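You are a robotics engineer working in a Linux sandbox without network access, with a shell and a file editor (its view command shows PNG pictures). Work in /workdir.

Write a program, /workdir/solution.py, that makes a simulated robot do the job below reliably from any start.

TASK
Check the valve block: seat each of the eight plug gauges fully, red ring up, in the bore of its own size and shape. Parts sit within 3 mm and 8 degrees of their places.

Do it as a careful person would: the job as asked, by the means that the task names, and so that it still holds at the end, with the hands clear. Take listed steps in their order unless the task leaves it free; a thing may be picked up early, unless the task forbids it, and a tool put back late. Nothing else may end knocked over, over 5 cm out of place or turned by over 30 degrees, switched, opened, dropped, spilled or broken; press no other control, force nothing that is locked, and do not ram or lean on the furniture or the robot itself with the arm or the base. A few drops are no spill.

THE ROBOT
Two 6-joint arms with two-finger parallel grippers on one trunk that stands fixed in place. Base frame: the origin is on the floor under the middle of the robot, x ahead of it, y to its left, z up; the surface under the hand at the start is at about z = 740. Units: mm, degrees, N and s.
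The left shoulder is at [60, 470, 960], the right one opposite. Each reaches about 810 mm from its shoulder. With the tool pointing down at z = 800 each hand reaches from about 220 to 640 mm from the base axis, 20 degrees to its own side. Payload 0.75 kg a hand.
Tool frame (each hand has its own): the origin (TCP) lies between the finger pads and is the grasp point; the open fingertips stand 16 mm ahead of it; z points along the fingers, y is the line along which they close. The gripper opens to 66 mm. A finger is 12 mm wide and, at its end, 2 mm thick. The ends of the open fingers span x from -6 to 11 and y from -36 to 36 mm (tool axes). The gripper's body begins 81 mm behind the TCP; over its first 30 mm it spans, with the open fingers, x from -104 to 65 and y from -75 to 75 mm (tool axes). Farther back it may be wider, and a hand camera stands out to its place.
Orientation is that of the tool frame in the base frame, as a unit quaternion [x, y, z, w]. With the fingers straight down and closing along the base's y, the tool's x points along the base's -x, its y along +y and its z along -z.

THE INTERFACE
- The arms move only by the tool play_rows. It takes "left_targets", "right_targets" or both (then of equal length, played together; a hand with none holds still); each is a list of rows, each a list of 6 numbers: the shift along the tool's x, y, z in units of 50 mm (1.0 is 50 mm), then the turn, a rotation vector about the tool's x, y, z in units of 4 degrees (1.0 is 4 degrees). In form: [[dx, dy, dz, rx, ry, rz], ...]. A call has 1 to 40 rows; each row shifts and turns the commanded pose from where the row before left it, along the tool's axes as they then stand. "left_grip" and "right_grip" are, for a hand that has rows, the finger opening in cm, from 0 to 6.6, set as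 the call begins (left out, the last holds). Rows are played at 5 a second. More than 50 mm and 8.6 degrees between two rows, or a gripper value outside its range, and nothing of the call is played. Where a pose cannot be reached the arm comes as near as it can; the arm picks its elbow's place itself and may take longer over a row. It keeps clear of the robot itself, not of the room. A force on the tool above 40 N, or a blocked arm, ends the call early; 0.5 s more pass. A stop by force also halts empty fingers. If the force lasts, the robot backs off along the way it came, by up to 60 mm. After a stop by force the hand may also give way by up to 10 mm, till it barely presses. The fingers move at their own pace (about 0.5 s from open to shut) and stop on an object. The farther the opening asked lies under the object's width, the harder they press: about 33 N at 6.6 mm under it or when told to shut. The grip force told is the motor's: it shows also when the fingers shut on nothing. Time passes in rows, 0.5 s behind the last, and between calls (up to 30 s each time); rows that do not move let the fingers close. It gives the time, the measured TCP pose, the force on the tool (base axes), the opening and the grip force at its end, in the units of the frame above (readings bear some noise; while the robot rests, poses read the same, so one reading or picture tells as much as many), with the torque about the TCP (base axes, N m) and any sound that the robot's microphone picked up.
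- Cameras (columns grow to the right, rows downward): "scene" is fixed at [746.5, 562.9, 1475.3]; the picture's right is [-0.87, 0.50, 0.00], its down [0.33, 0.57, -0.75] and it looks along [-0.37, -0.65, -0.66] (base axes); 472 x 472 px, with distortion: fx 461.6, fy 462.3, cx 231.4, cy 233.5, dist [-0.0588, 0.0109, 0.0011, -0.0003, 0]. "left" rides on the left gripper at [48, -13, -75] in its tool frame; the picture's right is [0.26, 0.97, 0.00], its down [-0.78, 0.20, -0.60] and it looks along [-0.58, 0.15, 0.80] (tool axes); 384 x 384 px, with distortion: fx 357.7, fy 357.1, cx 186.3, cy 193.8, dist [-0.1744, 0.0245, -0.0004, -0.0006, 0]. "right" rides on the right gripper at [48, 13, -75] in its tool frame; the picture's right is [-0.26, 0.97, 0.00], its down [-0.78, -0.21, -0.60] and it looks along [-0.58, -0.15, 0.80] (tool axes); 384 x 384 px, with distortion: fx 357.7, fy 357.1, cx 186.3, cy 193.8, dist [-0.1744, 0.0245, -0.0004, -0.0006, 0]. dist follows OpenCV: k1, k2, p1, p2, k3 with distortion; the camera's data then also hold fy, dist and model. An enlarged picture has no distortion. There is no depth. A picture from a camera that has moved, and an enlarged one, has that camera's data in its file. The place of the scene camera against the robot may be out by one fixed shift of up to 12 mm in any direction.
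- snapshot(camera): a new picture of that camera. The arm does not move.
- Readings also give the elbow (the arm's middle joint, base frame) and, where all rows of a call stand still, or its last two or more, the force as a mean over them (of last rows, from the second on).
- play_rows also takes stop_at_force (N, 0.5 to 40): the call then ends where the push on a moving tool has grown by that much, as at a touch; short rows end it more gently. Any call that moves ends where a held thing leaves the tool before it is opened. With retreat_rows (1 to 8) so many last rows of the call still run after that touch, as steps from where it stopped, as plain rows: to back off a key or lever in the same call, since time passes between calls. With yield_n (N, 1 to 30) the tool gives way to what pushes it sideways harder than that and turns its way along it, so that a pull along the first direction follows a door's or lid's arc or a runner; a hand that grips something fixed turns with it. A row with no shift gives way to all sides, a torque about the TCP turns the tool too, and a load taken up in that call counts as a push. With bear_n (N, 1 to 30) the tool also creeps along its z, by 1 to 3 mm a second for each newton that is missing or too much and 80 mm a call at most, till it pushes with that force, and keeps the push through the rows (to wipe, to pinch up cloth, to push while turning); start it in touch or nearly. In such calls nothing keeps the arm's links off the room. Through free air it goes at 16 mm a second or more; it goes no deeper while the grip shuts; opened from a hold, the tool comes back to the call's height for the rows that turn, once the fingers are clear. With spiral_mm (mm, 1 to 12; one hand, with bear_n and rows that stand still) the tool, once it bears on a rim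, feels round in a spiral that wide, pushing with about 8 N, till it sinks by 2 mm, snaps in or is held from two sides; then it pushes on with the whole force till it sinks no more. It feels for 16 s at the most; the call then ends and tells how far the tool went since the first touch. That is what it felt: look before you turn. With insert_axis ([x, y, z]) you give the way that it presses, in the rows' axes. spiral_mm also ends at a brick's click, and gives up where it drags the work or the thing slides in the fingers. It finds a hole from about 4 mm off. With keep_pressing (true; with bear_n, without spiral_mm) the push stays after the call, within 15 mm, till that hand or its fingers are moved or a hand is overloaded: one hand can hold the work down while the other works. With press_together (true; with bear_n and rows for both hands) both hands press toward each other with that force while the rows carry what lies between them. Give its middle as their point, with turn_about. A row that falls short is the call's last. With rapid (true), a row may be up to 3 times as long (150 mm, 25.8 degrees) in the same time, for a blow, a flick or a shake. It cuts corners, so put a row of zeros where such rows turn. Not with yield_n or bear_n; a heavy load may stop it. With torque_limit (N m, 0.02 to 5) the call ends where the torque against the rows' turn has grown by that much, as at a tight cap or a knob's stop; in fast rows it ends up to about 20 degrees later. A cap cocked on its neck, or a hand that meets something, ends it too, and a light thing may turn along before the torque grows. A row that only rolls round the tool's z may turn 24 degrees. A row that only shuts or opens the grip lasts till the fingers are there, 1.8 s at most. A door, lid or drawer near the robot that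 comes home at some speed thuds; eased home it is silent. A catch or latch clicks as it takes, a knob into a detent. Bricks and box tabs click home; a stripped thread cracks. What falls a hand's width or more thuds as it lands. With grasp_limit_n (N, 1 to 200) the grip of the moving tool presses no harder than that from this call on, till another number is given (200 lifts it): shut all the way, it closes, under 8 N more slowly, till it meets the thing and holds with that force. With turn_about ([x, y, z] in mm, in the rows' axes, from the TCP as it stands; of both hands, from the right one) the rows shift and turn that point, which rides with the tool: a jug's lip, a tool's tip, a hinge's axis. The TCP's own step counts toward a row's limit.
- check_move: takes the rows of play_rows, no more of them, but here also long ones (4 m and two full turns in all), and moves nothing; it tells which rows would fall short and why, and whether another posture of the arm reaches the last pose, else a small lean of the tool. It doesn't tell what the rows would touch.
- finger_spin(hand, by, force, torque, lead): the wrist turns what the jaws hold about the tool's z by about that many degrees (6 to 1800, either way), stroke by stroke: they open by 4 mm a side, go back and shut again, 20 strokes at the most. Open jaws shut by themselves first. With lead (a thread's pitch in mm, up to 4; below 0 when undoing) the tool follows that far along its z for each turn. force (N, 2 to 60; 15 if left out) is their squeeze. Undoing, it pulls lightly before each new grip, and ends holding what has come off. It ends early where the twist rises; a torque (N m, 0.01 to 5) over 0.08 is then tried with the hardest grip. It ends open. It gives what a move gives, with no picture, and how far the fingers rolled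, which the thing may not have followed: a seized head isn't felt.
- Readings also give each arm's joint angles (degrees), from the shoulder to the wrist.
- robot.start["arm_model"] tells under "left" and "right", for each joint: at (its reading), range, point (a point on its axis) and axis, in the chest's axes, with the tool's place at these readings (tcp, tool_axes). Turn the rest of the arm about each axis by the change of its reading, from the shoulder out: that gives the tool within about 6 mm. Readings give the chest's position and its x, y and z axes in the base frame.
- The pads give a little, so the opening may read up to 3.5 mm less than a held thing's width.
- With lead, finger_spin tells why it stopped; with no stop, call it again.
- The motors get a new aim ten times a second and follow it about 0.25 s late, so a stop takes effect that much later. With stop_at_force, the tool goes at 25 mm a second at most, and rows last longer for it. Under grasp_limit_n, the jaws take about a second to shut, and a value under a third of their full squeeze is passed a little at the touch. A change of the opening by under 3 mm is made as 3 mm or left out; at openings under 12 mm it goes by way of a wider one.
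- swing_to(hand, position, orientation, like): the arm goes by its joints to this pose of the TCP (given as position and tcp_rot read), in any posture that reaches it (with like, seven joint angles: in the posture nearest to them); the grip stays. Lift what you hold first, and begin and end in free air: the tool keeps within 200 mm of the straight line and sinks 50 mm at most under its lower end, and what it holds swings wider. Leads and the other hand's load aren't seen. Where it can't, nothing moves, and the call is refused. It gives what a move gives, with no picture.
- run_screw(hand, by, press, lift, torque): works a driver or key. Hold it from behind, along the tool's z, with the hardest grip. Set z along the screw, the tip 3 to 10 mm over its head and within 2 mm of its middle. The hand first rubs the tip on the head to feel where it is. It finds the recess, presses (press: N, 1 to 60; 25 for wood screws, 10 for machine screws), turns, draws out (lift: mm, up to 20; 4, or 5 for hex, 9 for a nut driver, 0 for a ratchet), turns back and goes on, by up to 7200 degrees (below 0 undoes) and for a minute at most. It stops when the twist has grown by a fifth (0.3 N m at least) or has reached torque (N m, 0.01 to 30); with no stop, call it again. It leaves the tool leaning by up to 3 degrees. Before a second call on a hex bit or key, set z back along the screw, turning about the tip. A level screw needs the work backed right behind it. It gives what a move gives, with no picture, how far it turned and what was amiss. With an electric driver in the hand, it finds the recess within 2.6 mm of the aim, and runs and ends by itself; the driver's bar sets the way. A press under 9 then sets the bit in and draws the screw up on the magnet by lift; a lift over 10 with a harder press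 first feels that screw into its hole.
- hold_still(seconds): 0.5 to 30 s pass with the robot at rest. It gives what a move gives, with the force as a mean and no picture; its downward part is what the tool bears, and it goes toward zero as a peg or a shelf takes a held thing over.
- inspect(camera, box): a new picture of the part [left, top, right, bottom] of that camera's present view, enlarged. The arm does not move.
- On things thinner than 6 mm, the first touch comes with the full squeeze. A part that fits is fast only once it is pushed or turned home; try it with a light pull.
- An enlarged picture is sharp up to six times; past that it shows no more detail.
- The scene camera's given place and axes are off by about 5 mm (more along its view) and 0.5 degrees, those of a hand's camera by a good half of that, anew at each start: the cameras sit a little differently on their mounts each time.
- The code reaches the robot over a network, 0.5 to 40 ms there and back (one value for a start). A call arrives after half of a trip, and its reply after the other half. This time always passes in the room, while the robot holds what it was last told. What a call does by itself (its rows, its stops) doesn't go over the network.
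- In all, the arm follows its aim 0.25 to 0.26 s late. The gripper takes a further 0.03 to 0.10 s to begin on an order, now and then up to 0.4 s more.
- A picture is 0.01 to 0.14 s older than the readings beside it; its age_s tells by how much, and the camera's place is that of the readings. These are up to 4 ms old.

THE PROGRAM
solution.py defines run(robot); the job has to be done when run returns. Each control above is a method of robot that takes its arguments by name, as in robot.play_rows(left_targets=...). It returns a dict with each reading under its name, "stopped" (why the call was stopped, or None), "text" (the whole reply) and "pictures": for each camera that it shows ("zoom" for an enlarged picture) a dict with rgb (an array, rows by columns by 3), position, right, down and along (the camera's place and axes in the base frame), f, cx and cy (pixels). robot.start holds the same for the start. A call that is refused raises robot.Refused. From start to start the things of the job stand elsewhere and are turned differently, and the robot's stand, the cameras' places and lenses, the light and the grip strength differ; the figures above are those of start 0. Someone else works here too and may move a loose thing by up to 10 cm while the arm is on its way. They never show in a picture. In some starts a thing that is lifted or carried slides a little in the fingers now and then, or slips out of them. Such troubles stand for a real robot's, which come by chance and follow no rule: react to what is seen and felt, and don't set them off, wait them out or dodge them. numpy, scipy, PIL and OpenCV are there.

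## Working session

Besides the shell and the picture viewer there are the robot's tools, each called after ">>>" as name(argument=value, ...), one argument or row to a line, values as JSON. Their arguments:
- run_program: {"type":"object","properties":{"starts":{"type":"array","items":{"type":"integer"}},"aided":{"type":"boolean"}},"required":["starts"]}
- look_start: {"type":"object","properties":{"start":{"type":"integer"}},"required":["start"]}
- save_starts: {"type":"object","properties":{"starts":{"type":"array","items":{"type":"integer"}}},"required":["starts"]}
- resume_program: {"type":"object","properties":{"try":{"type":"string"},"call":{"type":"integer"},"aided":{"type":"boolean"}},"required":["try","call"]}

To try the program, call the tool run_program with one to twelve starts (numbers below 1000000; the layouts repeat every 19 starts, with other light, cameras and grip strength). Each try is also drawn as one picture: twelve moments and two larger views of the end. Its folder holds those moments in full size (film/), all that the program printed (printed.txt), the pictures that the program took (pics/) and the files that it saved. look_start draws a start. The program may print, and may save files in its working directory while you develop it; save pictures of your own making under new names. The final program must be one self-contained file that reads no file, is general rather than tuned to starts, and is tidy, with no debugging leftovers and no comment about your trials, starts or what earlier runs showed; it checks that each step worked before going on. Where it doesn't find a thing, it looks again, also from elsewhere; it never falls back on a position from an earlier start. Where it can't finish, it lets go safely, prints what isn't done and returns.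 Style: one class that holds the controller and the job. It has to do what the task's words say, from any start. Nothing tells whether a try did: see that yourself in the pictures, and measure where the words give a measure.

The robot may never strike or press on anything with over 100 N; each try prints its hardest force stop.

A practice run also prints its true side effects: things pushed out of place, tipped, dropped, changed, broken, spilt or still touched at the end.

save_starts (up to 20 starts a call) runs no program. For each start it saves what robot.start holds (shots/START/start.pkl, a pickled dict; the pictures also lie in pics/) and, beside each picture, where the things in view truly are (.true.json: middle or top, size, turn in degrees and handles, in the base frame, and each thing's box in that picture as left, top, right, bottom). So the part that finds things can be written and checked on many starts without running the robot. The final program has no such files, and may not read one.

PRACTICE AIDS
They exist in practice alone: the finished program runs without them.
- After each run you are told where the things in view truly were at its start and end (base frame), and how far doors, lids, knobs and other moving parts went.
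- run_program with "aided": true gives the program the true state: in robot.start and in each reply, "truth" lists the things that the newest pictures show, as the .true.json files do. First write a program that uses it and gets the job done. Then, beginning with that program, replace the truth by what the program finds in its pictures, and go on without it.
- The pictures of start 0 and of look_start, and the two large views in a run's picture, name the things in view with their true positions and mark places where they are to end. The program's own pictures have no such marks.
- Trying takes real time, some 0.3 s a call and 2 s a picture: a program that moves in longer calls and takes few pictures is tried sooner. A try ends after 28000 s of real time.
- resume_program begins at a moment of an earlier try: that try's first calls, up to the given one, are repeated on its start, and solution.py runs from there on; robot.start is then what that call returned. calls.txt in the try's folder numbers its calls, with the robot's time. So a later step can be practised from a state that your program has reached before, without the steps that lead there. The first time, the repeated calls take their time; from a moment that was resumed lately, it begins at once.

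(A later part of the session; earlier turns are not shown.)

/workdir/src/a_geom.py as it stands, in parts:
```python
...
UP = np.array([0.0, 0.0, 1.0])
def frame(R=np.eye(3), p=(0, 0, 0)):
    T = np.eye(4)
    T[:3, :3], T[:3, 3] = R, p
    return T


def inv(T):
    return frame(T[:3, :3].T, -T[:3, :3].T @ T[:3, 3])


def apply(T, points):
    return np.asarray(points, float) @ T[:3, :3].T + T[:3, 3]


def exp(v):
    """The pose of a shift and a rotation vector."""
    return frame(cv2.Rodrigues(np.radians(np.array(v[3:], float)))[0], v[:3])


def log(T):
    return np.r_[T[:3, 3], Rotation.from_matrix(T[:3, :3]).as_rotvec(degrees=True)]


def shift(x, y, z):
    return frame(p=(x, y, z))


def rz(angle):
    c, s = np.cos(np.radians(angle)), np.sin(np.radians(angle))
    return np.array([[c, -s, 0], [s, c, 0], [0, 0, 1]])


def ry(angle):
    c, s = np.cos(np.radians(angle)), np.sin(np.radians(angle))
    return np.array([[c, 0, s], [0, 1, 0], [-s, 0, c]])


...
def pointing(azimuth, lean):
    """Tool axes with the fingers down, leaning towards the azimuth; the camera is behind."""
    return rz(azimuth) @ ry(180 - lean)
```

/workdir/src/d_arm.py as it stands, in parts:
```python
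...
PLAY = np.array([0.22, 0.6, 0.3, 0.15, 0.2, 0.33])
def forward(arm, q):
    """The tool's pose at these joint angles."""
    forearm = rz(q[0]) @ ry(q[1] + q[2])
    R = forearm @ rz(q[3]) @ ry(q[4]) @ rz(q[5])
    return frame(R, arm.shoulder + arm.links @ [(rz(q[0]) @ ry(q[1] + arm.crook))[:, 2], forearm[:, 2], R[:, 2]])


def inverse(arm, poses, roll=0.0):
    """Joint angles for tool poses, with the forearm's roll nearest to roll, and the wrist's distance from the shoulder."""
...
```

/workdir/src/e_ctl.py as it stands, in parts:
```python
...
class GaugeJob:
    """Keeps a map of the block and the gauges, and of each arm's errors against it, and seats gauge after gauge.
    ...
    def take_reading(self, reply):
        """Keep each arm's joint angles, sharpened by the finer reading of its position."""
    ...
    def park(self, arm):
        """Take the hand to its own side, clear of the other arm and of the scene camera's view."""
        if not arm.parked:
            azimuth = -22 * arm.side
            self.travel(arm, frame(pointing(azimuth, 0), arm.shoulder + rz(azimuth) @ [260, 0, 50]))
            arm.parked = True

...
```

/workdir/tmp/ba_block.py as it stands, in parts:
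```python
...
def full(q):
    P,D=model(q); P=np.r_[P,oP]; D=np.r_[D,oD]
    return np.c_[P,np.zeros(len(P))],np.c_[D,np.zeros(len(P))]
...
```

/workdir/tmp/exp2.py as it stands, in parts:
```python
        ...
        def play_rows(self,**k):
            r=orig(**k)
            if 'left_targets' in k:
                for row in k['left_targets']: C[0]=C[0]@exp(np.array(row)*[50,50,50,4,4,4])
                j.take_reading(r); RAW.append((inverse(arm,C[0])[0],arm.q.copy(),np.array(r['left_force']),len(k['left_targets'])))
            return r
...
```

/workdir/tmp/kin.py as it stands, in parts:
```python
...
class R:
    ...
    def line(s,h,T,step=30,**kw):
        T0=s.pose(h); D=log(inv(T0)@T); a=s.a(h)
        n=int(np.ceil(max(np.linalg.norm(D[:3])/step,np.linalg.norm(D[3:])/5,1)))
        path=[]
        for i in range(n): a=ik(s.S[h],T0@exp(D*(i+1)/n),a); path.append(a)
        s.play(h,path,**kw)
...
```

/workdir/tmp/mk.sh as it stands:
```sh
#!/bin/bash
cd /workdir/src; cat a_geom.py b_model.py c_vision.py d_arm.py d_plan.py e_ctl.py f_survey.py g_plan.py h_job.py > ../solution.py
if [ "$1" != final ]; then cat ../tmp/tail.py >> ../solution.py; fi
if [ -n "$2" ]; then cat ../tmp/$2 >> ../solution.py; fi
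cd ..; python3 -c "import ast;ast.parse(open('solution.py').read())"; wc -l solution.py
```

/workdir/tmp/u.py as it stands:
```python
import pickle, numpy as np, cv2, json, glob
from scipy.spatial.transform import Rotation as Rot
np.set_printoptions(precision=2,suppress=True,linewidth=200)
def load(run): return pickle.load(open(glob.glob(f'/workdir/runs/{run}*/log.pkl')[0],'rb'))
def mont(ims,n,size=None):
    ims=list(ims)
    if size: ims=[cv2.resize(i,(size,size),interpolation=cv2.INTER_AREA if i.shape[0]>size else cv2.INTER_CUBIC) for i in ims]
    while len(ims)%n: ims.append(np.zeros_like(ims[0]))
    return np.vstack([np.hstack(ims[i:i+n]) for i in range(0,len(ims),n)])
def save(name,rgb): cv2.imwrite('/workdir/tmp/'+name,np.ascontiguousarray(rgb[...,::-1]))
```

```bash
cd /workdir && ls -t tmp | head -50 | tr '\n' ' '; echo; ls runs/016_start2 runs/014_start2; for f in $(ls -t tmp/*.py | sed -n '10,17p'); do echo "--- $f"; head -c 900 $f; done; head -c 1500 runs/016_start2/printed.txt
```

```text
show.py mk.sh tail.py z.png s1.py p1a.txt p1b.txt p1.py l1.py d3.py d2.py exp1.py exp2.py f4.py f3.py f2.py f1.py cases.pkl g1.py dev.py kin.py z3.png z2.png poses.pkl z12.png z15.png an1.py v0.py base.py ba_block.py rect.py u.py sc_b.png sc_a.png mont.py 
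runs/014_start2:
calls.txt
film
film.png
log.pkl
pics
printed.txt
solution.py

runs/016_start2:
calls.txt
film
film.png
log.pkl
pics
printed.txt
solution.py
--- tmp/f4.py
from f1 import *
D=[]
for n in range(19):
    st=pickle.load(open(f'../shots/{n}/start.pkl','rb'))
    for h in('left','right'):
        p=st['pictures'][h]; X=inv(campose(p))@toolpose(st,h); v=prepare(undist(p,357))
        f=find_fingers(v,X,st[h+'_finger_gap']); D.append(np.r_[log(inv(X)@f.pose),f.share])
D=np.array(D); print(np.c_[D[::2],D[1::2]]); print(D[::2].mean(0),D[1::2].mean(0),D.std(0))
--- tmp/f3.py
from f1 import *
from scipy.optimize import minimize
L=load('007_start15'); V=[]
for i in (1,2,3,4):
    p=L[i][1]['pictures']['zoom']; r=L[i][2]; V.append((prepare(p),r['left_finger_gap']))
X=inv(campose(p))@toolpose(r,'left')
def cost(x,show=False):
    P=[-5+0,x[3]-5,x[4],x[5],x[6],x[7],x[8],x[9]]; T=X@shift(*x[:3]); c=0; n=0; ims=[]
    for v,g in V:
        F=fingers(g,P,L=35); e=visible_edges(*solid_edges(F,T),T,[(b,T) for b in F],1)
        o,ins=find_edges(v,e,R); c+=np.nan_to_num(np.exp(-(o/(R/2))**2))[ins].sum(); n+=ins.sum()
        if show:
            w=Record(**vars(v)); w.rgb=255*(v.rgb/255)**.6; ims.append(overlay(w,[Record(edges=e,pose=T,res=o)]))
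    if show: save('z.png',mont(ims,2,600))
    return -c/n
x=np.array([6.11,-5.07,-8.57,10,.28,.28,.083,.43,1,0]); sc=np.array([.3,.3,.3,.3,.03,.03,.02,.03,.5,.2])
for R in (3,1.5,.8):
    s=minimize(lambda y:cost(x+y*sc),np.ze--- tmp/f2.py
from f1 import *
from scipy.optimize import least_squares
L=load('007_start15'); p=L[1][1]['pictures']['zoom']; r=L[1][2]; v=prepare(p); X=inv(campose(p))@toolpose(r,'left')
print('cam in tool',inv(X)[:3,3], [L[i][2]['left_finger_gap'] for i in range(1,7)])
obs=[(65.9,-1,0,118,184),(65.9,-1,1,117,255),(65.9,1,0,573,302),(65.9,1,1,543,355),(50,-1,0,178,201),(50,-1,1,173,266),(50,1,0,522,290),(50,1,1,497,345),(35,-1,0,234,217),(35,1,0,474,279),(35,1,1,450,335),(23,1,0,437,269),(23,1,1,413,325)]
def res(x):
    return np.concatenate([project(v,apply(X,np.array([x[3]*k-x[3]/2,s*(g/2+x[4]),16])+x[:3]))-(np.array([a,b])/2-.25) for g,s,k,a,b in obs])
s=least_squares(res,[0,0,0,11,0]); print(s.x,np.abs(s.fun).max())
ims=[]
for n in range(19):
    st=pickle.load(open(f'../shots/{n}/start.pkl','rb'))
    for h in('left','right'):
        p=st['pictures'][h]; X=inv(campose(p))@toolpose(st,h)
      --- tmp/f1.py
from dev import *
from scipy.optimize import minimize
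def toolpose(r,h): return frame(Rotation.from_quat(r[h+'_tcp_rot']).as_matrix(),r[h+'_position'])
def fingers(gap,P,paint=STEEL,L=40):
    x0,x1,s0,s1,si,so,t,dy=P
    out=[]
    for sg in (1,-1):
        lv=[]
        for d in (L,0):
            a,b=sorted([sg*(gap/2+dy+si*d),sg*(gap/2+dy+t+so*d)])
            lv.append((rectangle(x0-s0*d,x1+s1*d,a,b),16-d))
        s=solid(paint,*lv); k=s.points[:,2]>16-L+2
        s.points,s.directions,s.faces=s.points[k],s.directions[k],s.faces[:,k]
        out.append(s)
    return out
def undist(p,f=314):
    K=np.array([[p['f'],0,p['cx']],[0,p['fy'],p['cy']],[0,0,1]]); K2=np.array([[f,0,p['cx']],[0,f,p['cy']],[0,0,1]])
    q=dict(p); q['rgb']=cv2.undistort(p['rgb'],K,np.array(p['dist']),None,K2); q['f']=f; return q
if __name__=='__main__':
    L=load('007_start15'); P=[-3,8,.28,.28,.083,.43,2,0]--- tmp/g1.py
from dev import *
import time
def blob(view):
    m=(view.tint>25).astype(np.uint8); n,lab,st,ce=cv2.connectedComponentsWithStats(m)
    return [(ce[i],st[i]) for i in range(1,n) if st[i,4]>150]
cases=[]
for run in ('005_start7','005_start15','005_start11'):
    L=load(run); truth={t['name']:t for t in L[0][1]['truth']}
    for e in L[1:]:
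        if 'plug' not in e[0]: continue
        p=e[1]['pictures']['zoom']; v=prepare(p); t=truth[e[0]]; kind=e[0][:-11]
        T=inv(campose(p))@shift(*t['centre'][:2],740)
        c=project(v,apply(T,[0,0,47])); m=(v.tint<-20).astype(np.uint8); n,lab,st,ce=cv2.connectedComponentsWithStats(m)
        ok=[i for i in range(1,n) if st[i,4]>500]
        if not ok: print('none',run,kind); continue
        i=min(ok,key=lambda i:np.linalg.norm(ce[i]-c)); z=apply(T,[0,0,47])[2]
        c0=project(v,apply(T,[0,0,40]))
        T=shift(*((ce[i]-c0)*z/v.f),0)@T
--- tmp/dev.py
import sys; sys.path.insert(0,'/workdir/tmp')
from u import *
for f in ('a_geom','b_model','c_vision'): exec(open(f'/workdir/src/{f}.py').read())
def campose(p):
    R=np.array([p['right'],p['down'],p['along']]).T; u,_,v=np.linalg.svd(R); return frame(u@v,p['position'])
def overlay(view,fits,s=2):
    im=cv2.resize(np.clip(view.rgb,0,255).astype(np.uint8),None,fx=s,fy=s,interpolation=cv2.INTER_CUBIC)
    for f in fits:
        if not hasattr(f,'edges'): continue
        for u,r in zip(project(view,apply(f.pose,f.edges.points)),f.res):
            col=(255,0,255) if np.isnan(r) else (255,255,0) if abs(r)<.25 else (0,160,255)
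            if np.abs(u).max()<3000: cv2.circle(im,tuple(np.round(((u+.5)*s-.5)*16).astype(int).tolist()),18,col,-1,shift=4,lineType=cv2.LINE_AA)
    return im
--- tmp/kin.py
import numpy as np, cv2, pickle, time
from scipy.spatial.transform import Rotation as Rot
np.set_printoptions(precision=2,suppress=True,linewidth=200)
def frame(R=np.eye(3),p=(0,0,0)):
    T=np.eye(4); T[:3,:3]=R; T[:3,3]=p; return T
def inv(T): return frame(T[:3,:3].T,-T[:3,:3].T@T[:3,3])
def app(T,P): return np.asarray(P,float)@T[:3,:3].T+T[:3,3]
def exp(v): return frame(cv2.Rodrigues(np.radians(np.array(v[3:],float)))[0],v[:3])
def log(T): return np.r_[T[:3,3],Rot.from_matrix(T[:3,:3]).as_rotvec(degrees=True)]
def rz(a):
    c,s=np.cos(np.radians(a)),np.sin(np.radians(a)); return np.array([[c,-s,0],[s,c,0],[0,0,1]])
def ry(a):
    c,s=np.cos(np.radians(a)),np.sin(np.radians(a)); return np.array([[c,0,s],[0,1,0],[-s,0,c]])
def down(yaw,lean=0): return rz(yaw)@ry(180-lean)
def wrap(a,p=360): return (a+p/2)%p-p/2
L1,OFF,L2,L3=305.85,11.227,300.,199.75
def fk(S,a):
    Rf=rz(a[0])@ry(a[1]--- tmp/an1.py
from u import *
from v0 import *
import sys
out={}
for run,B in(('006_start15',(448,88,766)),('006_start12',(448,38,766))):
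    L=load(run)[1:]; TB=frame(p=B); ims=[]; E=np.eye(4); rec=[]
    for i,(tag,r,last,cmd) in enumerate(L):
        v=prep(r['pictures']['zoom']); T0=inv(v['T']@E)@TB
        sc,T=coarse(v,T0,60 if i==0 else 30); T,n,sd=fitblock(v,T)
        W=TB@inv(T); tool=frame(Rot.from_quat(last['left_tcp_rot']).as_matrix(),last['left_position'])
        M=exp([0,0,0,0,0,0]); M=inv(tool)@v['T']
        if i==0: M0=M
        true=W@inv(M0); read=v['T']@inv(M0)
        print(i,tag,'%d %d'%(sc,n),'read',read[:3,3],'dp',true[:3,3]-read[:3,3],'drot',Rot.from_matrix(true[:3,:3]@read[:3,:3].T).as_rotvec(degrees=True),'sd',sd[[0,2,3,4]])
        if i==0: E=inv(v['T'])@W
        rec.append((tag,true,read,last,cmd))
        if i in(0,58,63,72,76,78): ims.append(draw(v,T,BE[0],1.5))
    o
```

```bash
cd /workdir && cat > tmp/exp3.py <<'E'
def run(robot):
    j=J[0]=GaugeJob(robot); arm=j.arms[0]; D=[]
    j.park(j.arms[1])
    q0=np.array([-47.1,38.5,60.3,-2.3,58.6,-0.8]); C=forward(arm,q0)
    r=robot.swing_to(hand='left',position=C[:3,3].tolist(),orientation=Rotation.from_matrix(C[:3,:3]).as_quat().tolist()); j.take_reading(r)
    def rec(tag,qc,path):
        r=j.reading; D.append((tag,qc.copy(),arm.q.copy(),np.r_[r['left_force'],r['left_wrist_torque']],r['t'],np.array(path)))
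    def go(tag,path,zeros=2):
        nonlocal C
        rows=[]
        for q in path:
            T=forward(arm,q); rows.append((log(inv(C)@T)/[50,50,50,4,4,4]).tolist()); C=T
        j.take_reading(robot.play_rows(left_targets=rows+[[0.]*6]*zeros)); rec(tag,path[-1],path)
    rec('swing',q0,[q0])
    for k in range(3): go('still',[q0])
    for k in range(6):
        e=np.eye(6)[k]; st=[.07,.15,.1,.08,.08,.1][k]
        for n in list(range(1,11))+list(range(9,-11,-1))+list(range(-9,1)): go('ramp%d'%k,[q0+e*st*n])
    rng=np.random.default_rng(0)
    for k in range(40):
        go('rand',[q0+rng.normal(size=6)*1.2]); 
        if k%4==0: go('still',[D[-1][1]])
    for k in range(12):
        q=q0+rng.normal(size=6)*.7; go('rand',[q])
        go('dith',[q+PLAY*a*(-1)**i for i,a in enumerate(np.linspace(2.5,.5,10)) for _ in(0,1)]+[q])
    for k in range(12):
        q=q0+rng.normal(size=6)*.7; go('rand',[q])
        go('dith2',[q+PLAY*a*(-1)**i for i,a in enumerate(np.linspace(4,.5,24))]+[q])
    pickle.dump((D,vars(arm)),open('log.pkl','wb'))
E
tmp/mk.sh dev exp3.py
```

```text
1331 solution.py
```

>>> run_program(
  starts=[15],
  aided=true,
)

```text
start 15: the program crashed; ended at 312 s after 276 calls; force stops 0; side effects: none; picture: runs/019_start15/film.png
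truly, at the start (base frame, mm): square plug gauge middle [545.0, 162.0, 781.0], turned -93.0 degrees; small round plug gauge middle [625.0, 190.0, 781.0], turned 82.0 degrees; triangle plug gauge middle [325.0, 2.0, 781.0], turned -72.0 degrees; large round plug gauge middle [350.0, 141.0, 781.0], turned -178.0 degrees; medium round plug gauge middle [347.0, 58.0, 781.0], turned -31.0 degrees; flat plug gauge middle [291.0, -67.0, 781.0], turned -121.0 degrees; hexagon plug gauge middle [640.0, 120.0, 781.0], turned 100.0 degrees; half round plug gauge middle [500.0, -122.0, 781.0], turned -66.0 degrees; gauge holder middle [458.0, 243.0, 748.0], turned -90.0 degrees; gauge holder middle [458.0, -67.0, 748.0], turned -90.0 degrees; brown mailer right inner wall middle [390.0, 470.0, 741.0], turned to 0.0 degrees (shut 90.0, open 0.0); valve block middle [448.0, 88.0, 753.0], turned -90.0 degrees; brown mailer right wall top middle [390.0, 497.0, 741.0], turned to 0.0 degrees (shut 90.0, open 0.0); gauge block case middle [553.0, 428.0, 752.0], turned -4.0 degrees; brown mailer right outer wall middle [390.0, 525.0, 741.0], turned to -0.0 degrees (shut 90.0, open 0.0); brown mailer right front ear middle [314.0, 531.0, 741.0], turned to -0.0 degrees (shut 90.0, open 0.0)
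truly, at the end (base frame, mm): square plug gauge middle [545.0, 162.0, 781.0], turned -93.0 degrees; small round plug gauge middle [625.0, 190.0, 781.0], turned 82.0 degrees; triangle plug gauge middle [325.0, 2.0, 781.0], turned -72.0 degrees; large round plug gauge middle [350.0, 141.0, 781.0], turned -178.0 degrees; medium round plug gauge middle [347.0, 58.0, 781.0], turned -31.0 degrees; flat plug gauge middle [291.0, -67.0, 781.0], turned -121.0 degrees; hexagon plug gauge middle [640.0, 120.0, 781.0], turned 100.0 degrees; half round plug gauge middle [500.0, -122.0, 781.0], turned -66.0 degrees; valve block middle [448.0, 88.0, 753.0], turned -90.0 degrees; gauge holder middle [458.0, -67.0, 748.0], turned -90.0 degrees; gauge holder middle [458.0, 243.0, 748.0], turned -90.0 degrees; vee block middle [758.0, 68.0, 757.0], turned -86.0 degrees; vee block middle [763.0, -22.0, 757.0], turned -97.0 degrees; setting ring middle [863.0, 46.0, 749.0], turned -69.0 degrees
truly, parts that move: brown mailer right inner wall turns from 90 (shut) to 0 (open) degrees: 0 at the start, 0 to 0 on the way, 0 at the end; brown mailer right wall top turns from 90 (shut) to 0 (open) degrees: 0 at the start, 0 to 0 on the way, 0 at the end; brown mailer right outer wall turns from 90 (shut) to 0 (open) degrees: -0 at the start, -0 to -0 on the way, -0 at the end; brown mailer right front ear turns from 90 (shut) to 0 (open) degrees: -0 at the start, -0 to -0 on the way, -0 at the end; brown mailer right back ear turns from 90 (shut) to 0 (open) degrees: 0 at the start, 0 to 0 on the way, 0 at the end
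Traceback (most recent call last):
  File "solution.py", line 1323, in run
    go('rand',[q0+rng.normal(size=6)*1.2]);
    ~~^^^^^^^^^^^^^^^^^^^^^^^^^^^^^^^^^^^^
  File "solution.py", line 1315, in go
    j.take_reading(robot.play_rows(left_targets=rows+[[0.]*6]*zeros)); rec(tag,path[-1],path)
                   ~~~~~~~~~~~~~~~^^^^^^^^^^^^^^^^^^^^^^^^^^^^^^^^^^
Refused: row 1 steps farther than a row can; nothing moved
```

```bash
cd /workdir/tmp && cat > plot.py <<'E'
import numpy as np, cv2
COL=[(220,0,0),(0,150,0),(0,0,220),(200,0,200),(0,170,170),(150,100,0),(0,0,0)]
def plot(series,title='',w=480,h=300,dots=True):
    im=np.full((h,w,3),255,np.uint8); X=np.concatenate([s[0] for s in series]); Y=np.concatenate([s[1] for s in series])
    x0,x1,y0,y1=X.min(),X.max()+1e-9,Y.min(),Y.max()+1e-9
    f=lambda x,y:(int(45+(x-x0)/(x1-x0)*(w-55)),int(h-20-(y-y0)/(y1-y0)*(h-42)))
    for y in np.linspace(y0,y1,5): cv2.line(im,f(x0,y),f(x1,y),(225,)*3); cv2.putText(im,'%.2f'%y,(0,f(x0,y)[1]+4),0,.38,(0,0,0))
    for x in np.linspace(x0,x1,5): cv2.line(im,f(x,y0),f(x,y1),(225,)*3); cv2.putText(im,'%.2f'%x,(f(x,y0)[0]-18,h-5),0,.38,(0,0,0))
    for s,c in zip(series,COL*3):
        P=[f(*p) for p in zip(s[0],s[1])]
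        if len(s)<3:
            for a,b in zip(P,P[1:]): cv2.line(im,a,b,c,1,cv2.LINE_AA)
        if dots:
            for a in P: cv2.circle(im,a,2,c,-1)
    cv2.putText(im,title,(50,14),0,.5,(0,0,0)); return im
E
cat > c1.py <<'E'
from dev import *
from plot import plot
exec(open('../src/d_arm.py').read())
D,a=load('019'); arm=Record(**a)
def jac(q):
    T=forward(arm,q); J=[]
    for e in np.eye(6):
        U=forward(arm,q+.01*e); J.append(np.r_[(U[:3,3]-T[:3,3])/1000,Rotation.from_matrix(U[:3,:3]@T[:3,:3].T).as_rotvec()]/np.radians(.01))
    return np.array(J)
q0=D[0][1]
for d in D[:4]: print(d[0],d[2]-d[1],d[3],jac(d[2])@d[3],d[4])
ims=[];im2=[]
for k in range(6):
    R=[d for d in D if d[0]=='ramp%d'%k]; x=np.array([d[1][k]-q0[k] for d in R]); Q=np.array([d[2]-R[0][2] for d in R]); T=np.array([jac(d[2])@d[3] for d in R])
    ims.append(plot([(x,Q[:,i]) for i in range(6)],'q vs cmd %d'%k)); im2.append(plot([(x,T[:,k])],'tau %d'%k))
save('z.png',mont(ims[:3]+im2[:3]+ims[3:]+im2[3:],3))
for tag in('rand','dith','dith2'):
    E=np.array([d[2]-d[1] for d in D if d[0]==tag]); print(tag,E.mean(0),E.std(0))
E
python3 c1.py
```

```text
Traceback (most recent call last):
  File "/workdir/tmp/c1.py", line 4, in <module>
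    D,a=load('019'); arm=Record(**a)
        ~~~~^^^^^^^
  File "/workdir/tmp/u.py", line 4, in load
    def load(run): return pickle.load(open(glob.glob(f'/workdir/runs/{run}*/log.pkl')[0],'rb'))
                                           ~~~~~~~~~~~~~~~~~~~~~~~~~~~~~~~~~~~~~~~~~~^^^
IndexError: list index out of range
```

View /workdir/tmp/z.png

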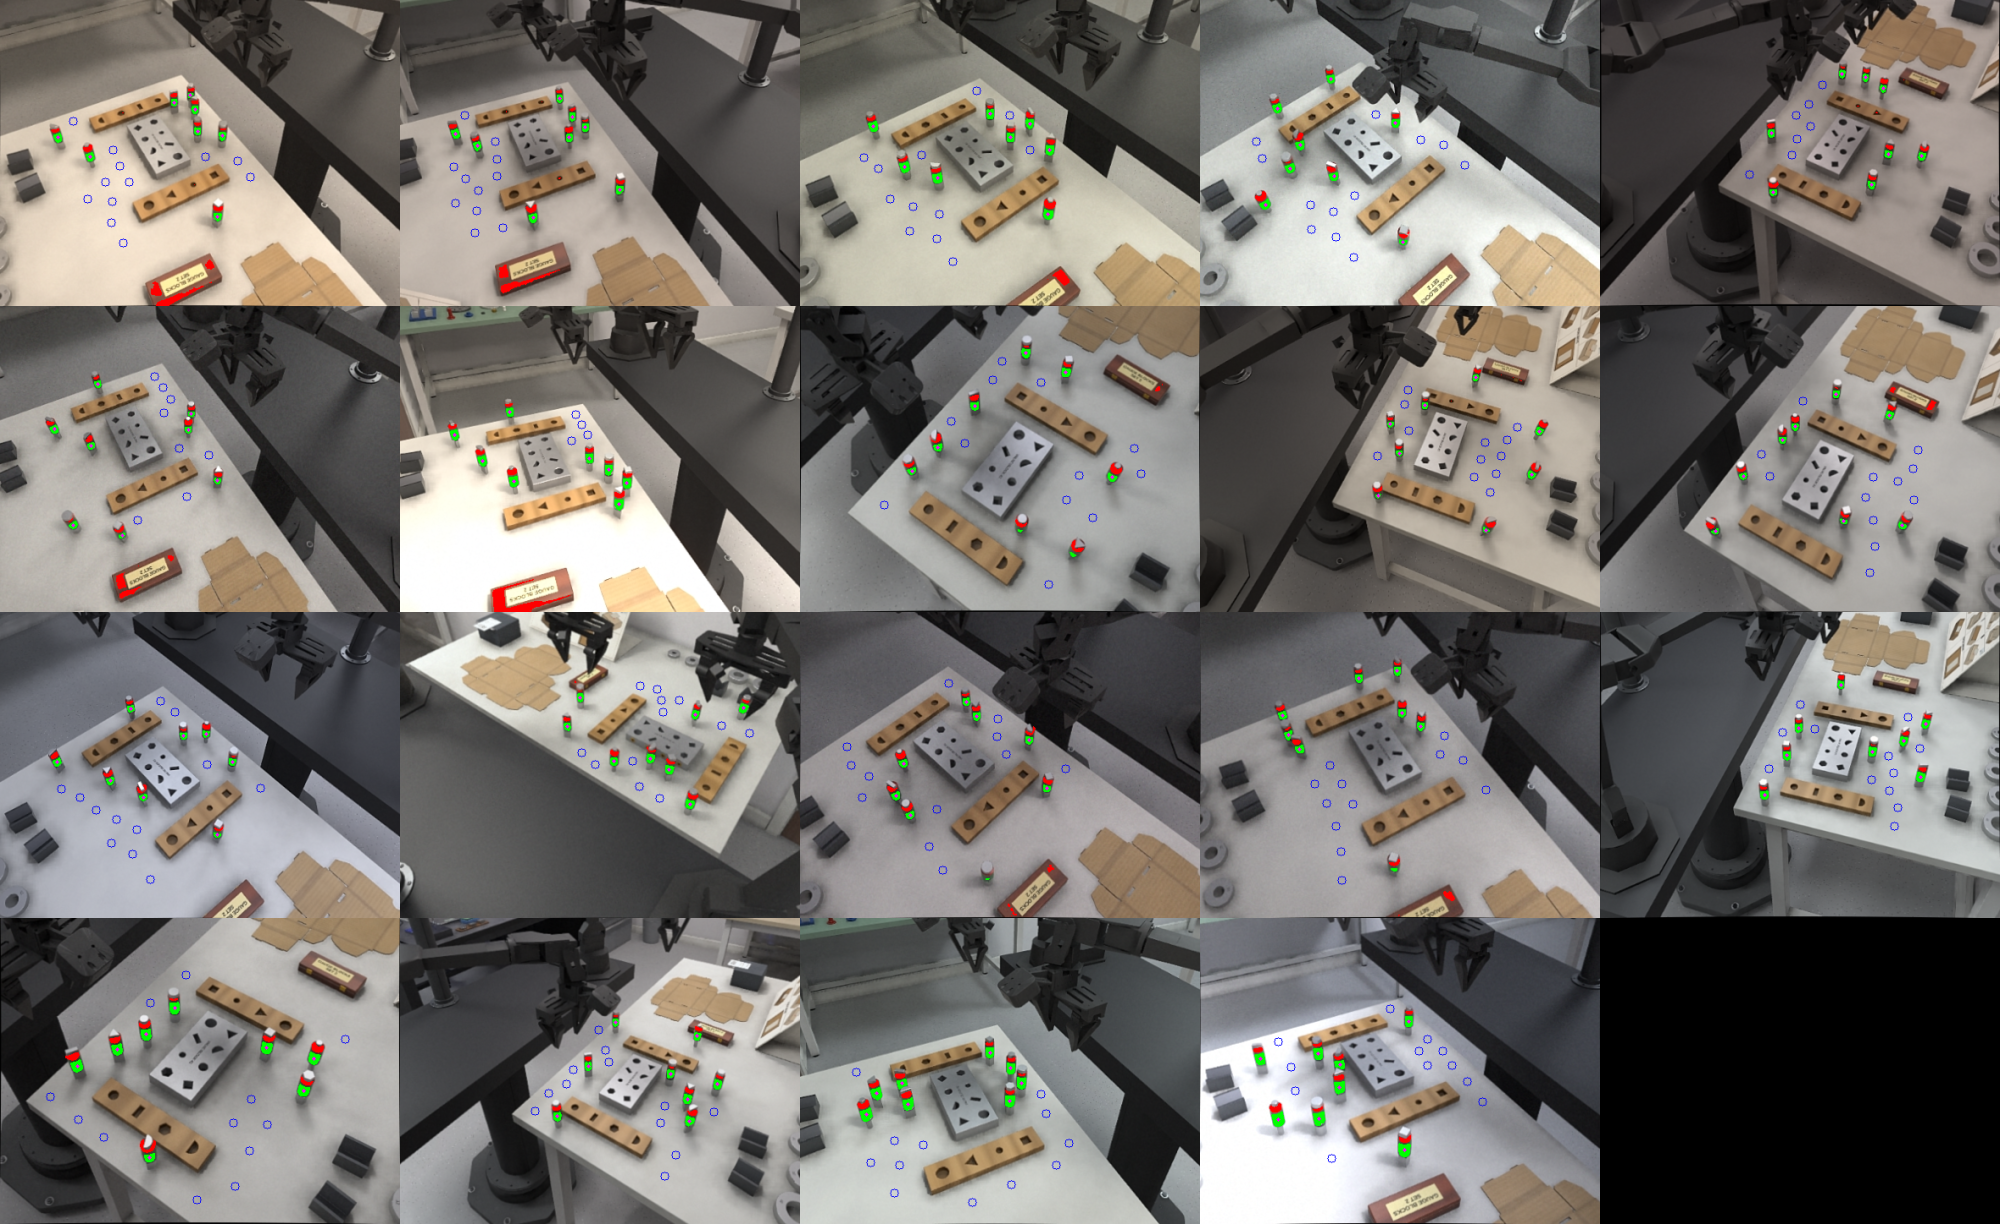

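```bash
cd /workdir && sed -i "s/go('rand',\[q0+rng.normal(size=6)\*1.2\]);/go('rand',[q0+rng.uniform(-1,1,size=6)*1.2]);/; s/q=q0+rng.normal(size=6)\*.7/q=q0+rng.uniform(-1,1,size=6)*.9/; s/np.linspace(4,.5,24)/np.linspace(2.6,.5,24)/; s/np.linspace(2.5,.5,10)/np.linspace(2.2,.5,10)/" tmp/exp3.py && sed -i "s/^    pickle.dump((D,vars(arm)),open('log.pkl','wb'))//; s/rec(tag,path\[-1\],path)$/rec(tag,path[-1],path); pickle.dump((D,vars(arm)),open('log.pkl','wb'))/" tmp/exp3.py && tmp/mk.sh dev exp3.py; sed -i "s/load('019')/load('020')/" tmp/c1.py
```

```text
1331 solution.py
```

>>> run_program(
  starts=[15],
  aided=true,
)

```text
start 15: the program ran to its end; ended at 496 s after 343 calls; force stops 0; side effects: none; picture: runs/020_start15/film.png
truly, at the start (base frame, mm): square plug gauge middle [545.0, 162.0, 781.0], turned -93.0 degrees; small round plug gauge middle [625.0, 190.0, 781.0], turned 82.0 degrees; triangle plug gauge middle [325.0, 2.0, 781.0], turned -72.0 degrees; large round plug gauge middle [350.0, 141.0, 781.0], turned -178.0 degrees; medium round plug gauge middle [347.0, 58.0, 781.0], turned -31.0 degrees; flat plug gauge middle [291.0, -67.0, 781.0], turned -121.0 degrees; hexagon plug gauge middle [640.0, 120.0, 781.0], turned 100.0 degrees; half round plug gauge middle [500.0, -122.0, 781.0], turned -66.0 degrees; gauge holder middle [458.0, 243.0, 748.0], turned -90.0 degrees; gauge holder middle [458.0, -67.0, 748.0], turned -90.0 degrees; brown mailer right inner wall middle [390.0, 470.0, 741.0], turned to 0.0 degrees (shut 90.0, open 0.0); valve block middle [448.0, 88.0, 753.0], turned -90.0 degrees; brown mailer right wall top middle [390.0, 497.0, 741.0], turned to 0.0 degrees (shut 90.0, open 0.0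); gauge block case middle [553.0, 428.0, 752.0], turned -4.0 degrees; brown mailer right outer wall middle [390.0, 525.0, 741.0], turned to -0.0 degrees (shut 90.0, open 0.0); brown mailer right front ear middle [314.0, 531.0, 741.0], turned to -0.0 degrees (shut 90.0, open 0.0)
truly, at the end (base frame, mm): square plug gauge middle [545.0, 162.0, 781.0], turned -93.0 degrees; small round plug gauge middle [625.0, 190.0, 781.0], turned 82.0 degrees; triangle plug gauge middle [325.0, 2.0, 781.0], turned -72.0 degrees; large round plug gauge middle [350.0, 141.0, 781.0], turned -178.0 degrees; medium round plug gauge middle [347.0, 58.0, 781.0], turned -31.0 degrees; flat plug gauge middle [291.0, -67.0, 781.0], turned -121.0 degrees; hexagon plug gauge middle [640.0, 120.0, 781.0], turned 100.0 degrees; half round plug gauge middle [500.0, -122.0, 781.0], turned -66.0 degrees; valve block middle [448.0, 88.0, 753.0], turned -90.0 degrees; gauge holder middle [458.0, -67.0, 748.0], turned -90.0 degrees; gauge holder middle [458.0, 243.0, 748.0], turned -90.0 degrees; vee block middle [758.0, 68.0, 757.0], turned -86.0 degrees; vee block middle [763.0, -22.0, 757.0], turned -97.0 degrees; setting ring middle [863.0, 46.0, 749.0], turned -69.0 degrees; setting ring middle [851.0, 129.0, 748.0], turned -86.0 degrees; gauge block case middle [553.0, 428.0, 752.0], turned -4.0 degrees
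truly, parts that move: brown mailer right inner wall turns from 90 (shut) to 0 (open) degrees: 0 at the start, 0 to 0 on the way, 0 at the end; brown mailer right wall top turns from 90 (shut) to 0 (open) degrees: 0 at the start, 0 to 0 on the way, 0 at the end; brown mailer right outer wall turns from 90 (shut) to 0 (open) degrees: -0 at the start, -0 to -0 on the way, -0 at the end; brown mailer right front ear turns from 90 (shut) to 0 (open) degrees: -0 at the start, -0 to -0 on the way, -0 at the end; brown mailer right back ear turns from 90 (shut) to 0 (open) degrees: 0 at the start, 0 to 0 on the way, 0 at the end
```

```bash
cd /workdir/tmp && python3 c1.py
```

```text
swing [ 0.12  0.68  0.86 -0.19  0.57 -0.3 ] [-9.5  10.7  -1.    0.15  0.06  0.07] [ 0.18  1.41  3.96  0.13  2.89 -0.05] 5.7
still [ 0.12  0.72  0.73 -0.2   0.53 -0.2 ] [-7.5   8.1  -0.3   0.01  0.18  0.07] [ 0.01  0.81  2.89 -0.11  2.21 -0.11] 6.8
still [ 0.11  0.74  0.67 -0.1   0.56 -0.2 ] [-7.1   7.1  -0.6   0.03  0.13  0.12] [-0.16  0.93  2.74 -0.14  2.03 -0.14] 7.9
still [ 0.1   0.74  0.66 -0.1   0.55 -0.2 ] [-6.6   6.1  -0.6   0.04  0.12  0.07] [-0.39  0.88  2.48 -0.17  1.83 -0.09] 9.0
rand [-0.01  1.43  0.53  0.    0.18  0.07] [0.23 0.56 0.43 0.14 0.22 0.32]
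dith [0.03 1.36 0.63 0.01 0.06 0.1 ] [0.04 0.14 0.19 0.09 0.2  0.1 ]
dith2 [0.1  1.54 0.5  0.   0.05 0.16] [0.08 0.11 0.19 0.12 0.16 0.07]
```

View /workdir/tmp/z.png

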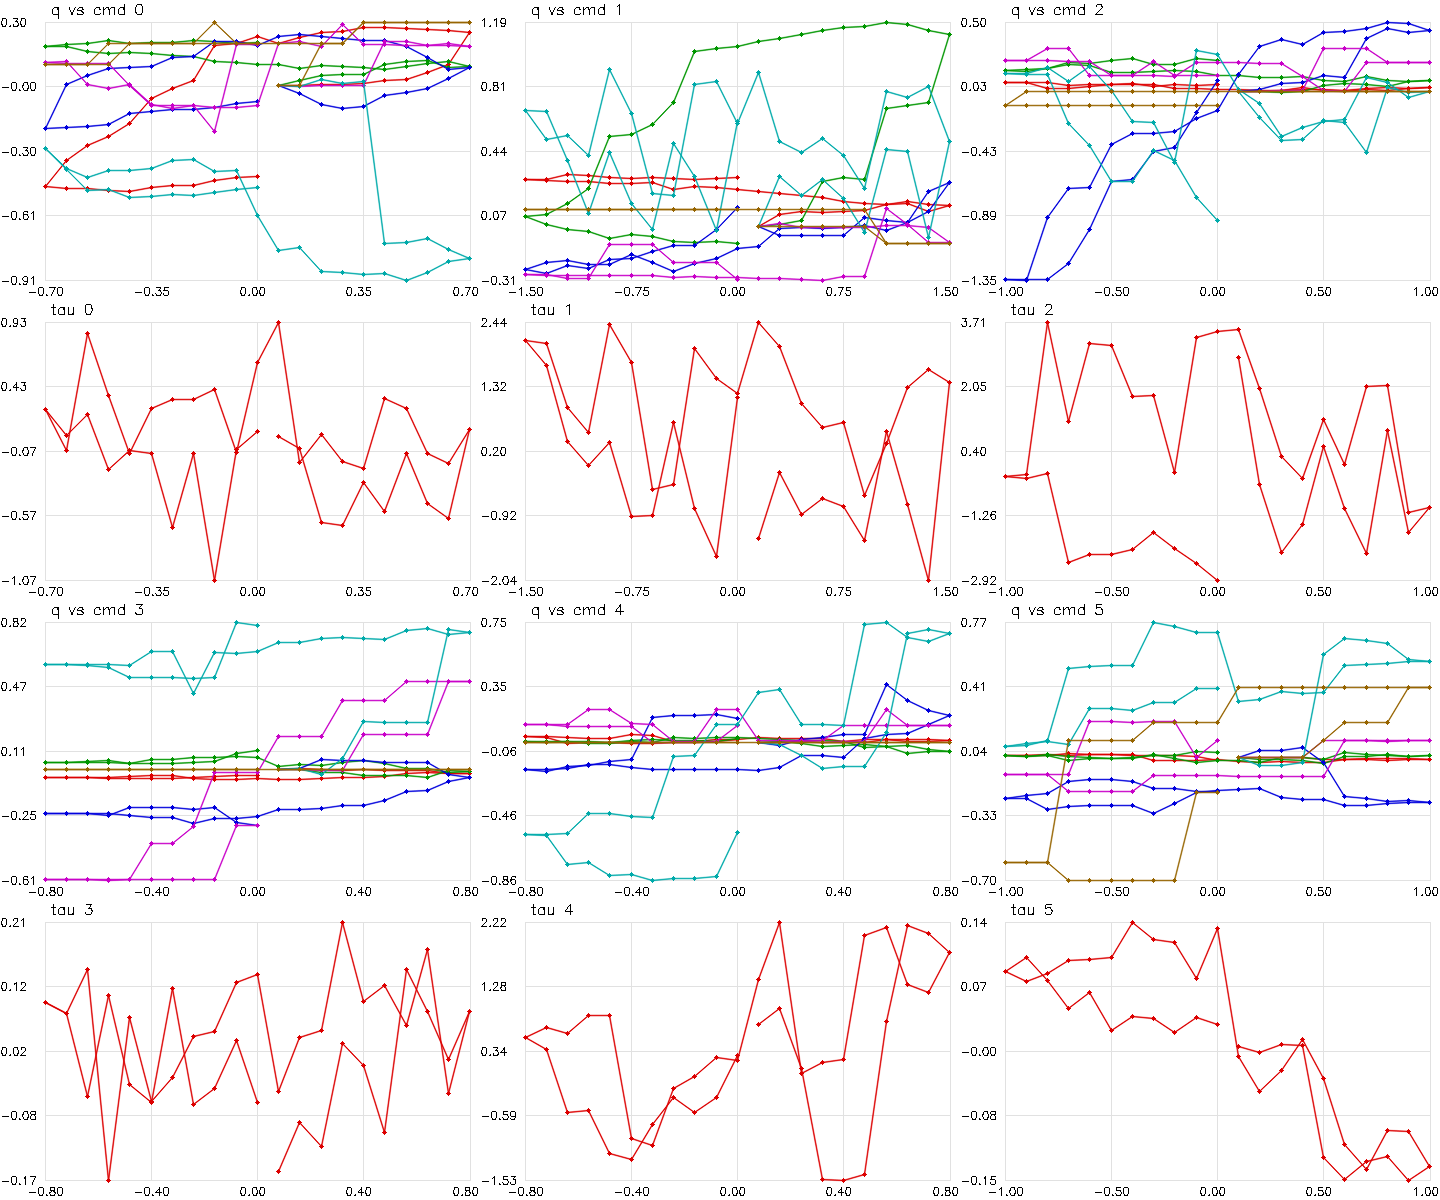

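```bash
cd /workdir && cat > tmp/exp4.py <<'E'
def run(robot):
    j=J[0]=GaugeJob(robot); arm=j.arms[0]; D=[]; rng=np.random.default_rng(0)
    j.park(j.arms[1])
    for name,rad,lean in(('far',610,20),('near',500,5)):
        A=-47; P=frame(pointing(A,lean),arm.shoulder+rz(A)@[rad,0,0]); P[2,3]=875; C=P.copy()
        j.take_reading(robot.swing_to(hand='left',position=C[:3,3].tolist(),orientation=Rotation.from_matrix(C[:3,:3]).as_quat().tolist()))
        tip=apply(inv(P),P[:3,3]-68*UP)
        def go(path,zeros=1):
            nonlocal C
            rows=[]
            for T in path: rows.append((log(inv(C)@T)/[50,50,50,4,4,4]).tolist()); C=T
            j.take_reading(robot.play_rows(left_targets=rows+[[0.]*6]*zeros))
        def line(T,off,n): return [shift(*rz(A)@np.array(off)*f)@T for f in np.linspace(1,0,n+1)]
        def dith(T,amps,rep):
            q=inverse(arm,T)[0]; return [forward(arm,q+PLAY*a*(-1)**i) for i,a in enumerate(amps) for _ in range(rep)]+[T]
        up=lambda T,o:[shift(*rz(A)@np.array(o))@T]*2
        S={'v1.5':lambda T:up(T,(0,8,14))+line(T,(0,0,14),9),'v3.5':lambda T:up(T,(0,8,14))+line(T,(0,0,14),4),'v14':lambda T:up(T,(0,8,14))+line(T,(0,0,14),1),
           'v30':lambda T:up(T,(0,8,30))+line(T,(0,0,30),1),
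           'out4':lambda T:up(T,(-10,8,14))+line(T,(-10,8,14),4),'out1':lambda T:up(T,(-10,8,14))+line(T,(-10,8,14),1),
           'in4':lambda T:up(T,(10,8,14))+line(T,(10,8,14),4),'in1':lambda T:up(T,(10,8,14))+line(T,(10,8,14),1),
           'pitch1':lambda T:[shift(*rz(A)@[0,8,14])@T@shift(*tip)@frame(ry(3))@shift(*-tip)]*3+[T],
           'pitch-1':lambda T:[shift(*rz(A)@[0,8,14])@T@shift(*tip)@frame(ry(-3))@shift(*-tip)]*3+[T],
           'd2':lambda T:up(T,(0,8,14))+dith(T,np.linspace(1.6,.8,6),2),'d1':lambda T:up(T,(0,8,14))+dith(T,np.linspace(2.2,1,12),1)}
        for k,f in S.items():
            E=[]
            for n in range(14):
                T=shift(*rng.uniform(-2,2,3))@P@exp([0,0,0,*rng.uniform(-.3,.3,3)]); go(f(T)); U=forward(arm,arm.q)
                E.append(np.r_[(apply(U,tip)-apply(T,tip))@rz(A),log(inv(T)@U)[3:],arm.q-inverse(arm,T)[0]])
            E=np.array(E); np.set_printoptions(precision=2); print(name,k.ljust(7),'mean',E.mean(0)[:6].round(1),'sd',E.std(0)[:6],E.std(0)[6:])
E
tmp/mk.sh dev exp4.py
```

```text
1331 solution.py
```

>>> run_program(
  starts=[15],
  aided=true,
)

```text
start 15: the program ran to its end; ended at 738 s after 339 calls; force stops 0; side effects: none; picture: runs/021_start15/film.png
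truly, at the start (base frame, mm): square plug gauge middle [545.0, 162.0, 781.0], turned -93.0 degrees; small round plug gauge middle [625.0, 190.0, 781.0], turned 82.0 degrees; triangle plug gauge middle [325.0, 2.0, 781.0], turned -72.0 degrees; large round plug gauge middle [350.0, 141.0, 781.0], turned -178.0 degrees; medium round plug gauge middle [347.0, 58.0, 781.0], turned -31.0 degrees; flat plug gauge middle [291.0, -67.0, 781.0], turned -121.0 degrees; hexagon plug gauge middle [640.0, 120.0, 781.0], turned 100.0 degrees; half round plug gauge middle [500.0, -122.0, 781.0], turned -66.0 degrees; gauge holder middle [458.0, 243.0, 748.0], turned -90.0 degrees; gauge holder middle [458.0, -67.0, 748.0], turned -90.0 degrees; brown mailer right inner wall middle [390.0, 470.0, 741.0], turned to 0.0 degrees (shut 90.0, open 0.0); valve block middle [448.0, 88.0, 753.0], turned -90.0 degrees; brown mailer right wall top middle [390.0, 497.0, 741.0], turned to 0.0 degrees (shut 90.0, open 0.0); gauge block case middle [553.0, 428.0, 752.0], turned -4.0 degrees; brown mailer right outer wall middle [390.0, 525.0, 741.0], turned to -0.0 degrees (shut 90.0, open 0.0); brown mailer right front ear middle [314.0, 531.0, 741.0], turned to -0.0 degrees (shut 90.0, open 0.0)
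truly, at the end (base frame, mm): square plug gauge middle [545.0, 162.0, 781.0], turned -93.0 degrees; small round plug gauge middle [625.0, 190.0, 781.0], turned 82.0 degrees; triangle plug gauge middle [325.0, 2.0, 781.0], turned -72.0 degrees; large round plug gauge middle [350.0, 141.0, 781.0], turned -178.0 degrees; medium round plug gauge middle [347.0, 58.0, 781.0], turned -31.0 degrees; flat plug gauge middle [291.0, -67.0, 781.0], turned -121.0 degrees; hexagon plug gauge middle [640.0, 120.0, 781.0], turned 100.0 degrees; half round plug gauge middle [500.0, -122.0, 781.0], turned -66.0 degrees; valve block middle [448.0, 88.0, 753.0], turned -90.0 degrees; gauge holder middle [458.0, 243.0, 748.0], turned -90.0 degrees; gauge holder middle [458.0, -67.0, 748.0], turned -90.0 degrees; vee block middle [758.0, 68.0, 757.0], turned -86.0 degrees; gauge block case middle [553.0, 428.0, 752.0], turned -4.0 degrees; brown mailer right inner wall middle [390.0, 470.0, 741.0], turned to 0.0 degrees (shut 90.0, open 0.0); vee block middle [763.0, -22.0, 757.0], turned -97.0 degrees; brown mailer right wall top middle [390.0, 497.0, 741.0], turned to 0.0 degrees (shut 90.0, open 0.0)
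truly, parts that move: brown mailer right inner wall turns from 90 (shut) to 0 (open) degrees: 0 at the start, 0 to 0 on the way, 0 at the end; brown mailer right wall top turns from 90 (shut) to 0 (open) degrees: 0 at the start, 0 to 0 on the way, 0 at the end; brown mailer right outer wall turns from 90 (shut) to 0 (open) degrees: -0 at the start, -0 to -0 on the way, -0 at the end; brown mailer right front ear turns from 90 (shut) to 0 (open) degrees: -0 at the start, -0 to -0 on the way, -0 at the end; brown mailer right back ear turns from 90 (shut) to 0 (open) degrees: 0 at the start, 0 to 0 on the way, 0 at the end
1.5  -0.    1.1   0.1] sd [0.53 0.4  0.97 0.1  0.13 0.16] [0.06 0.13 0.23 0.13 0.21 0.16]
far out4    mean [ -3.7   2.8 -16.2  -0.1   1.7   0.1] sd [0.53 0.42 0.5  0.11 0.16 0.15] [0.06 0.17 0.28 0.15 0.25 0.22]
far out1    mean [ -4.2   2.2 -15.9  -0.    1.8   0. ] sd [0.52 0.54 0.54 0.11 0.1  0.15] [0.09 0.09 0.23 0.16 0.2  0.21]
far in4     mean [ -3.    2.8 -28.2  -0.1   2.7   0.1] sd [0.61 0.46 0.81 0.12 0.12 0.14] [0.06 0.1  0.19 0.16 0.16 0.23]
far in1     mean [ -3.3   2.4 -27.5  -0.1   2.6   0. ] sd [0.38 0.42 0.4  0.11 0.13 0.13] [0.06 0.1  0.2  0.15 0.24 0.2 ]
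far pitch1  mean [ -2.9   2.6 -27.7   0.1   2.7   0.1] sd [0.45 0.64 0.46 0.06 0.1  0.18] [0.05 0.18 0.32 0.08 0.24 0.21]
far pitch-1 mean [ -2.7   2.5 -14.8   0.    1.6   0. ] sd [0.33 0.51 0.33 0.1  0.15 0.15] [0.06 0.13 0.25 0.13 0.27 0.2 ]
far d2      mean [ -2.2  -1.  -20.5   0.1   2.    0. ] sd [1.15 0.7  1.42 0.1  0.25 0.08] [0.06 0.1  0.21 0.13 0.26 0.09]
far d1      mean [ -2.   -0.  -20.2  -0.    1.9   0. ] sd [1.19 0.85 2.24 0.11 0.26 0.11] [0.05 0.17 0.17 0.13 0.22 0.1 ]
near v1.5    mean [-0.7  1.7 -4.   0.   0.8  0.1] sd [1.57 0.39 2.01 0.07 0.21 0.14] [0.05 0.25 0.56 0.09 0.41 0.17]
near v3.5    mean [ 1.3  1.6 -3.7  0.   1.  -0. ] sd [0.56 0.37 1.78 0.08 0.17 0.13] [0.04 0.18 0.12 0.1  0.13 0.16]
near v14     mean [ 1.4  1.3 -2.9  0.   0.9  0.1] sd [0.66 0.44 1.8  0.13 0.21 0.15] [0.07 0.2  0.26 0.16 0.26 0.19]
near v30     mean [ 2.2  1.5 -1.   0.   0.7  0.1] sd [0.43 0.65 0.4  0.1  0.09 0.12] [0.08 0.1  0.15 0.12 0.13 0.15]
near out4    mean [-3.   1.7 -5.8 -0.   1.5  0. ] sd [0.37 0.51 0.41 0.11 0.12 0.19] [0.08 0.12 0.23 0.13 0.23 0.25]
near out1    mean [-2.9  1.3 -5.4  0.   1.6  0. ] sd [0.5  0.46 0.36 0.11 0.13 0.15] [0.08 0.06 0.11 0.13 0.17 0.15]
near in4     mean [  0.1   1.1 -11.8   0.    1.9   0. ] sd [0.66 0.3  2.16 0.08 0.22 0.13] [0.06 0.21 0.16 0.1  0.23 0.19]
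near in1     mean [ -0.6   1.1 -13.7   0.    2.    0. ] sd [0.62 0.5  1.78 0.08 0.15 0.13] [0.05 0.18 0.18 0.09 0.18 0.18]
near pitch1  mean [ -1.1   1.4 -15.9   0.    2.3  -0. ] sd [0.39 0.49 0.41 0.09 0.13 0.12] [0.07 0.11 0.18 0.11 0.21 0.16]
near pitch-1 mean [-2.1  1.1 -7.5 -0.   1.4 -0. ] sd [0.45 0.39 0.4  0.08 0.11 0.11] [0.05 0.1  0.18 0.09 0.19 0.12]
near d2      mean [ -0.4  -1.  -11.   -0.1   1.6   0. ] sd [0.88 0.74 0.67 0.06 0.19 0.06] [0.07 0.07 0.11 0.06 0.18 0.08]
near d1      mean [ -1.1  -0.7 -10.2   0.    1.6  -0.1] sd [0.62 0.8  0.78 0.12 0.1  0.11] [0.06 0.07 0.12 0.13 0.09 0.09]
```

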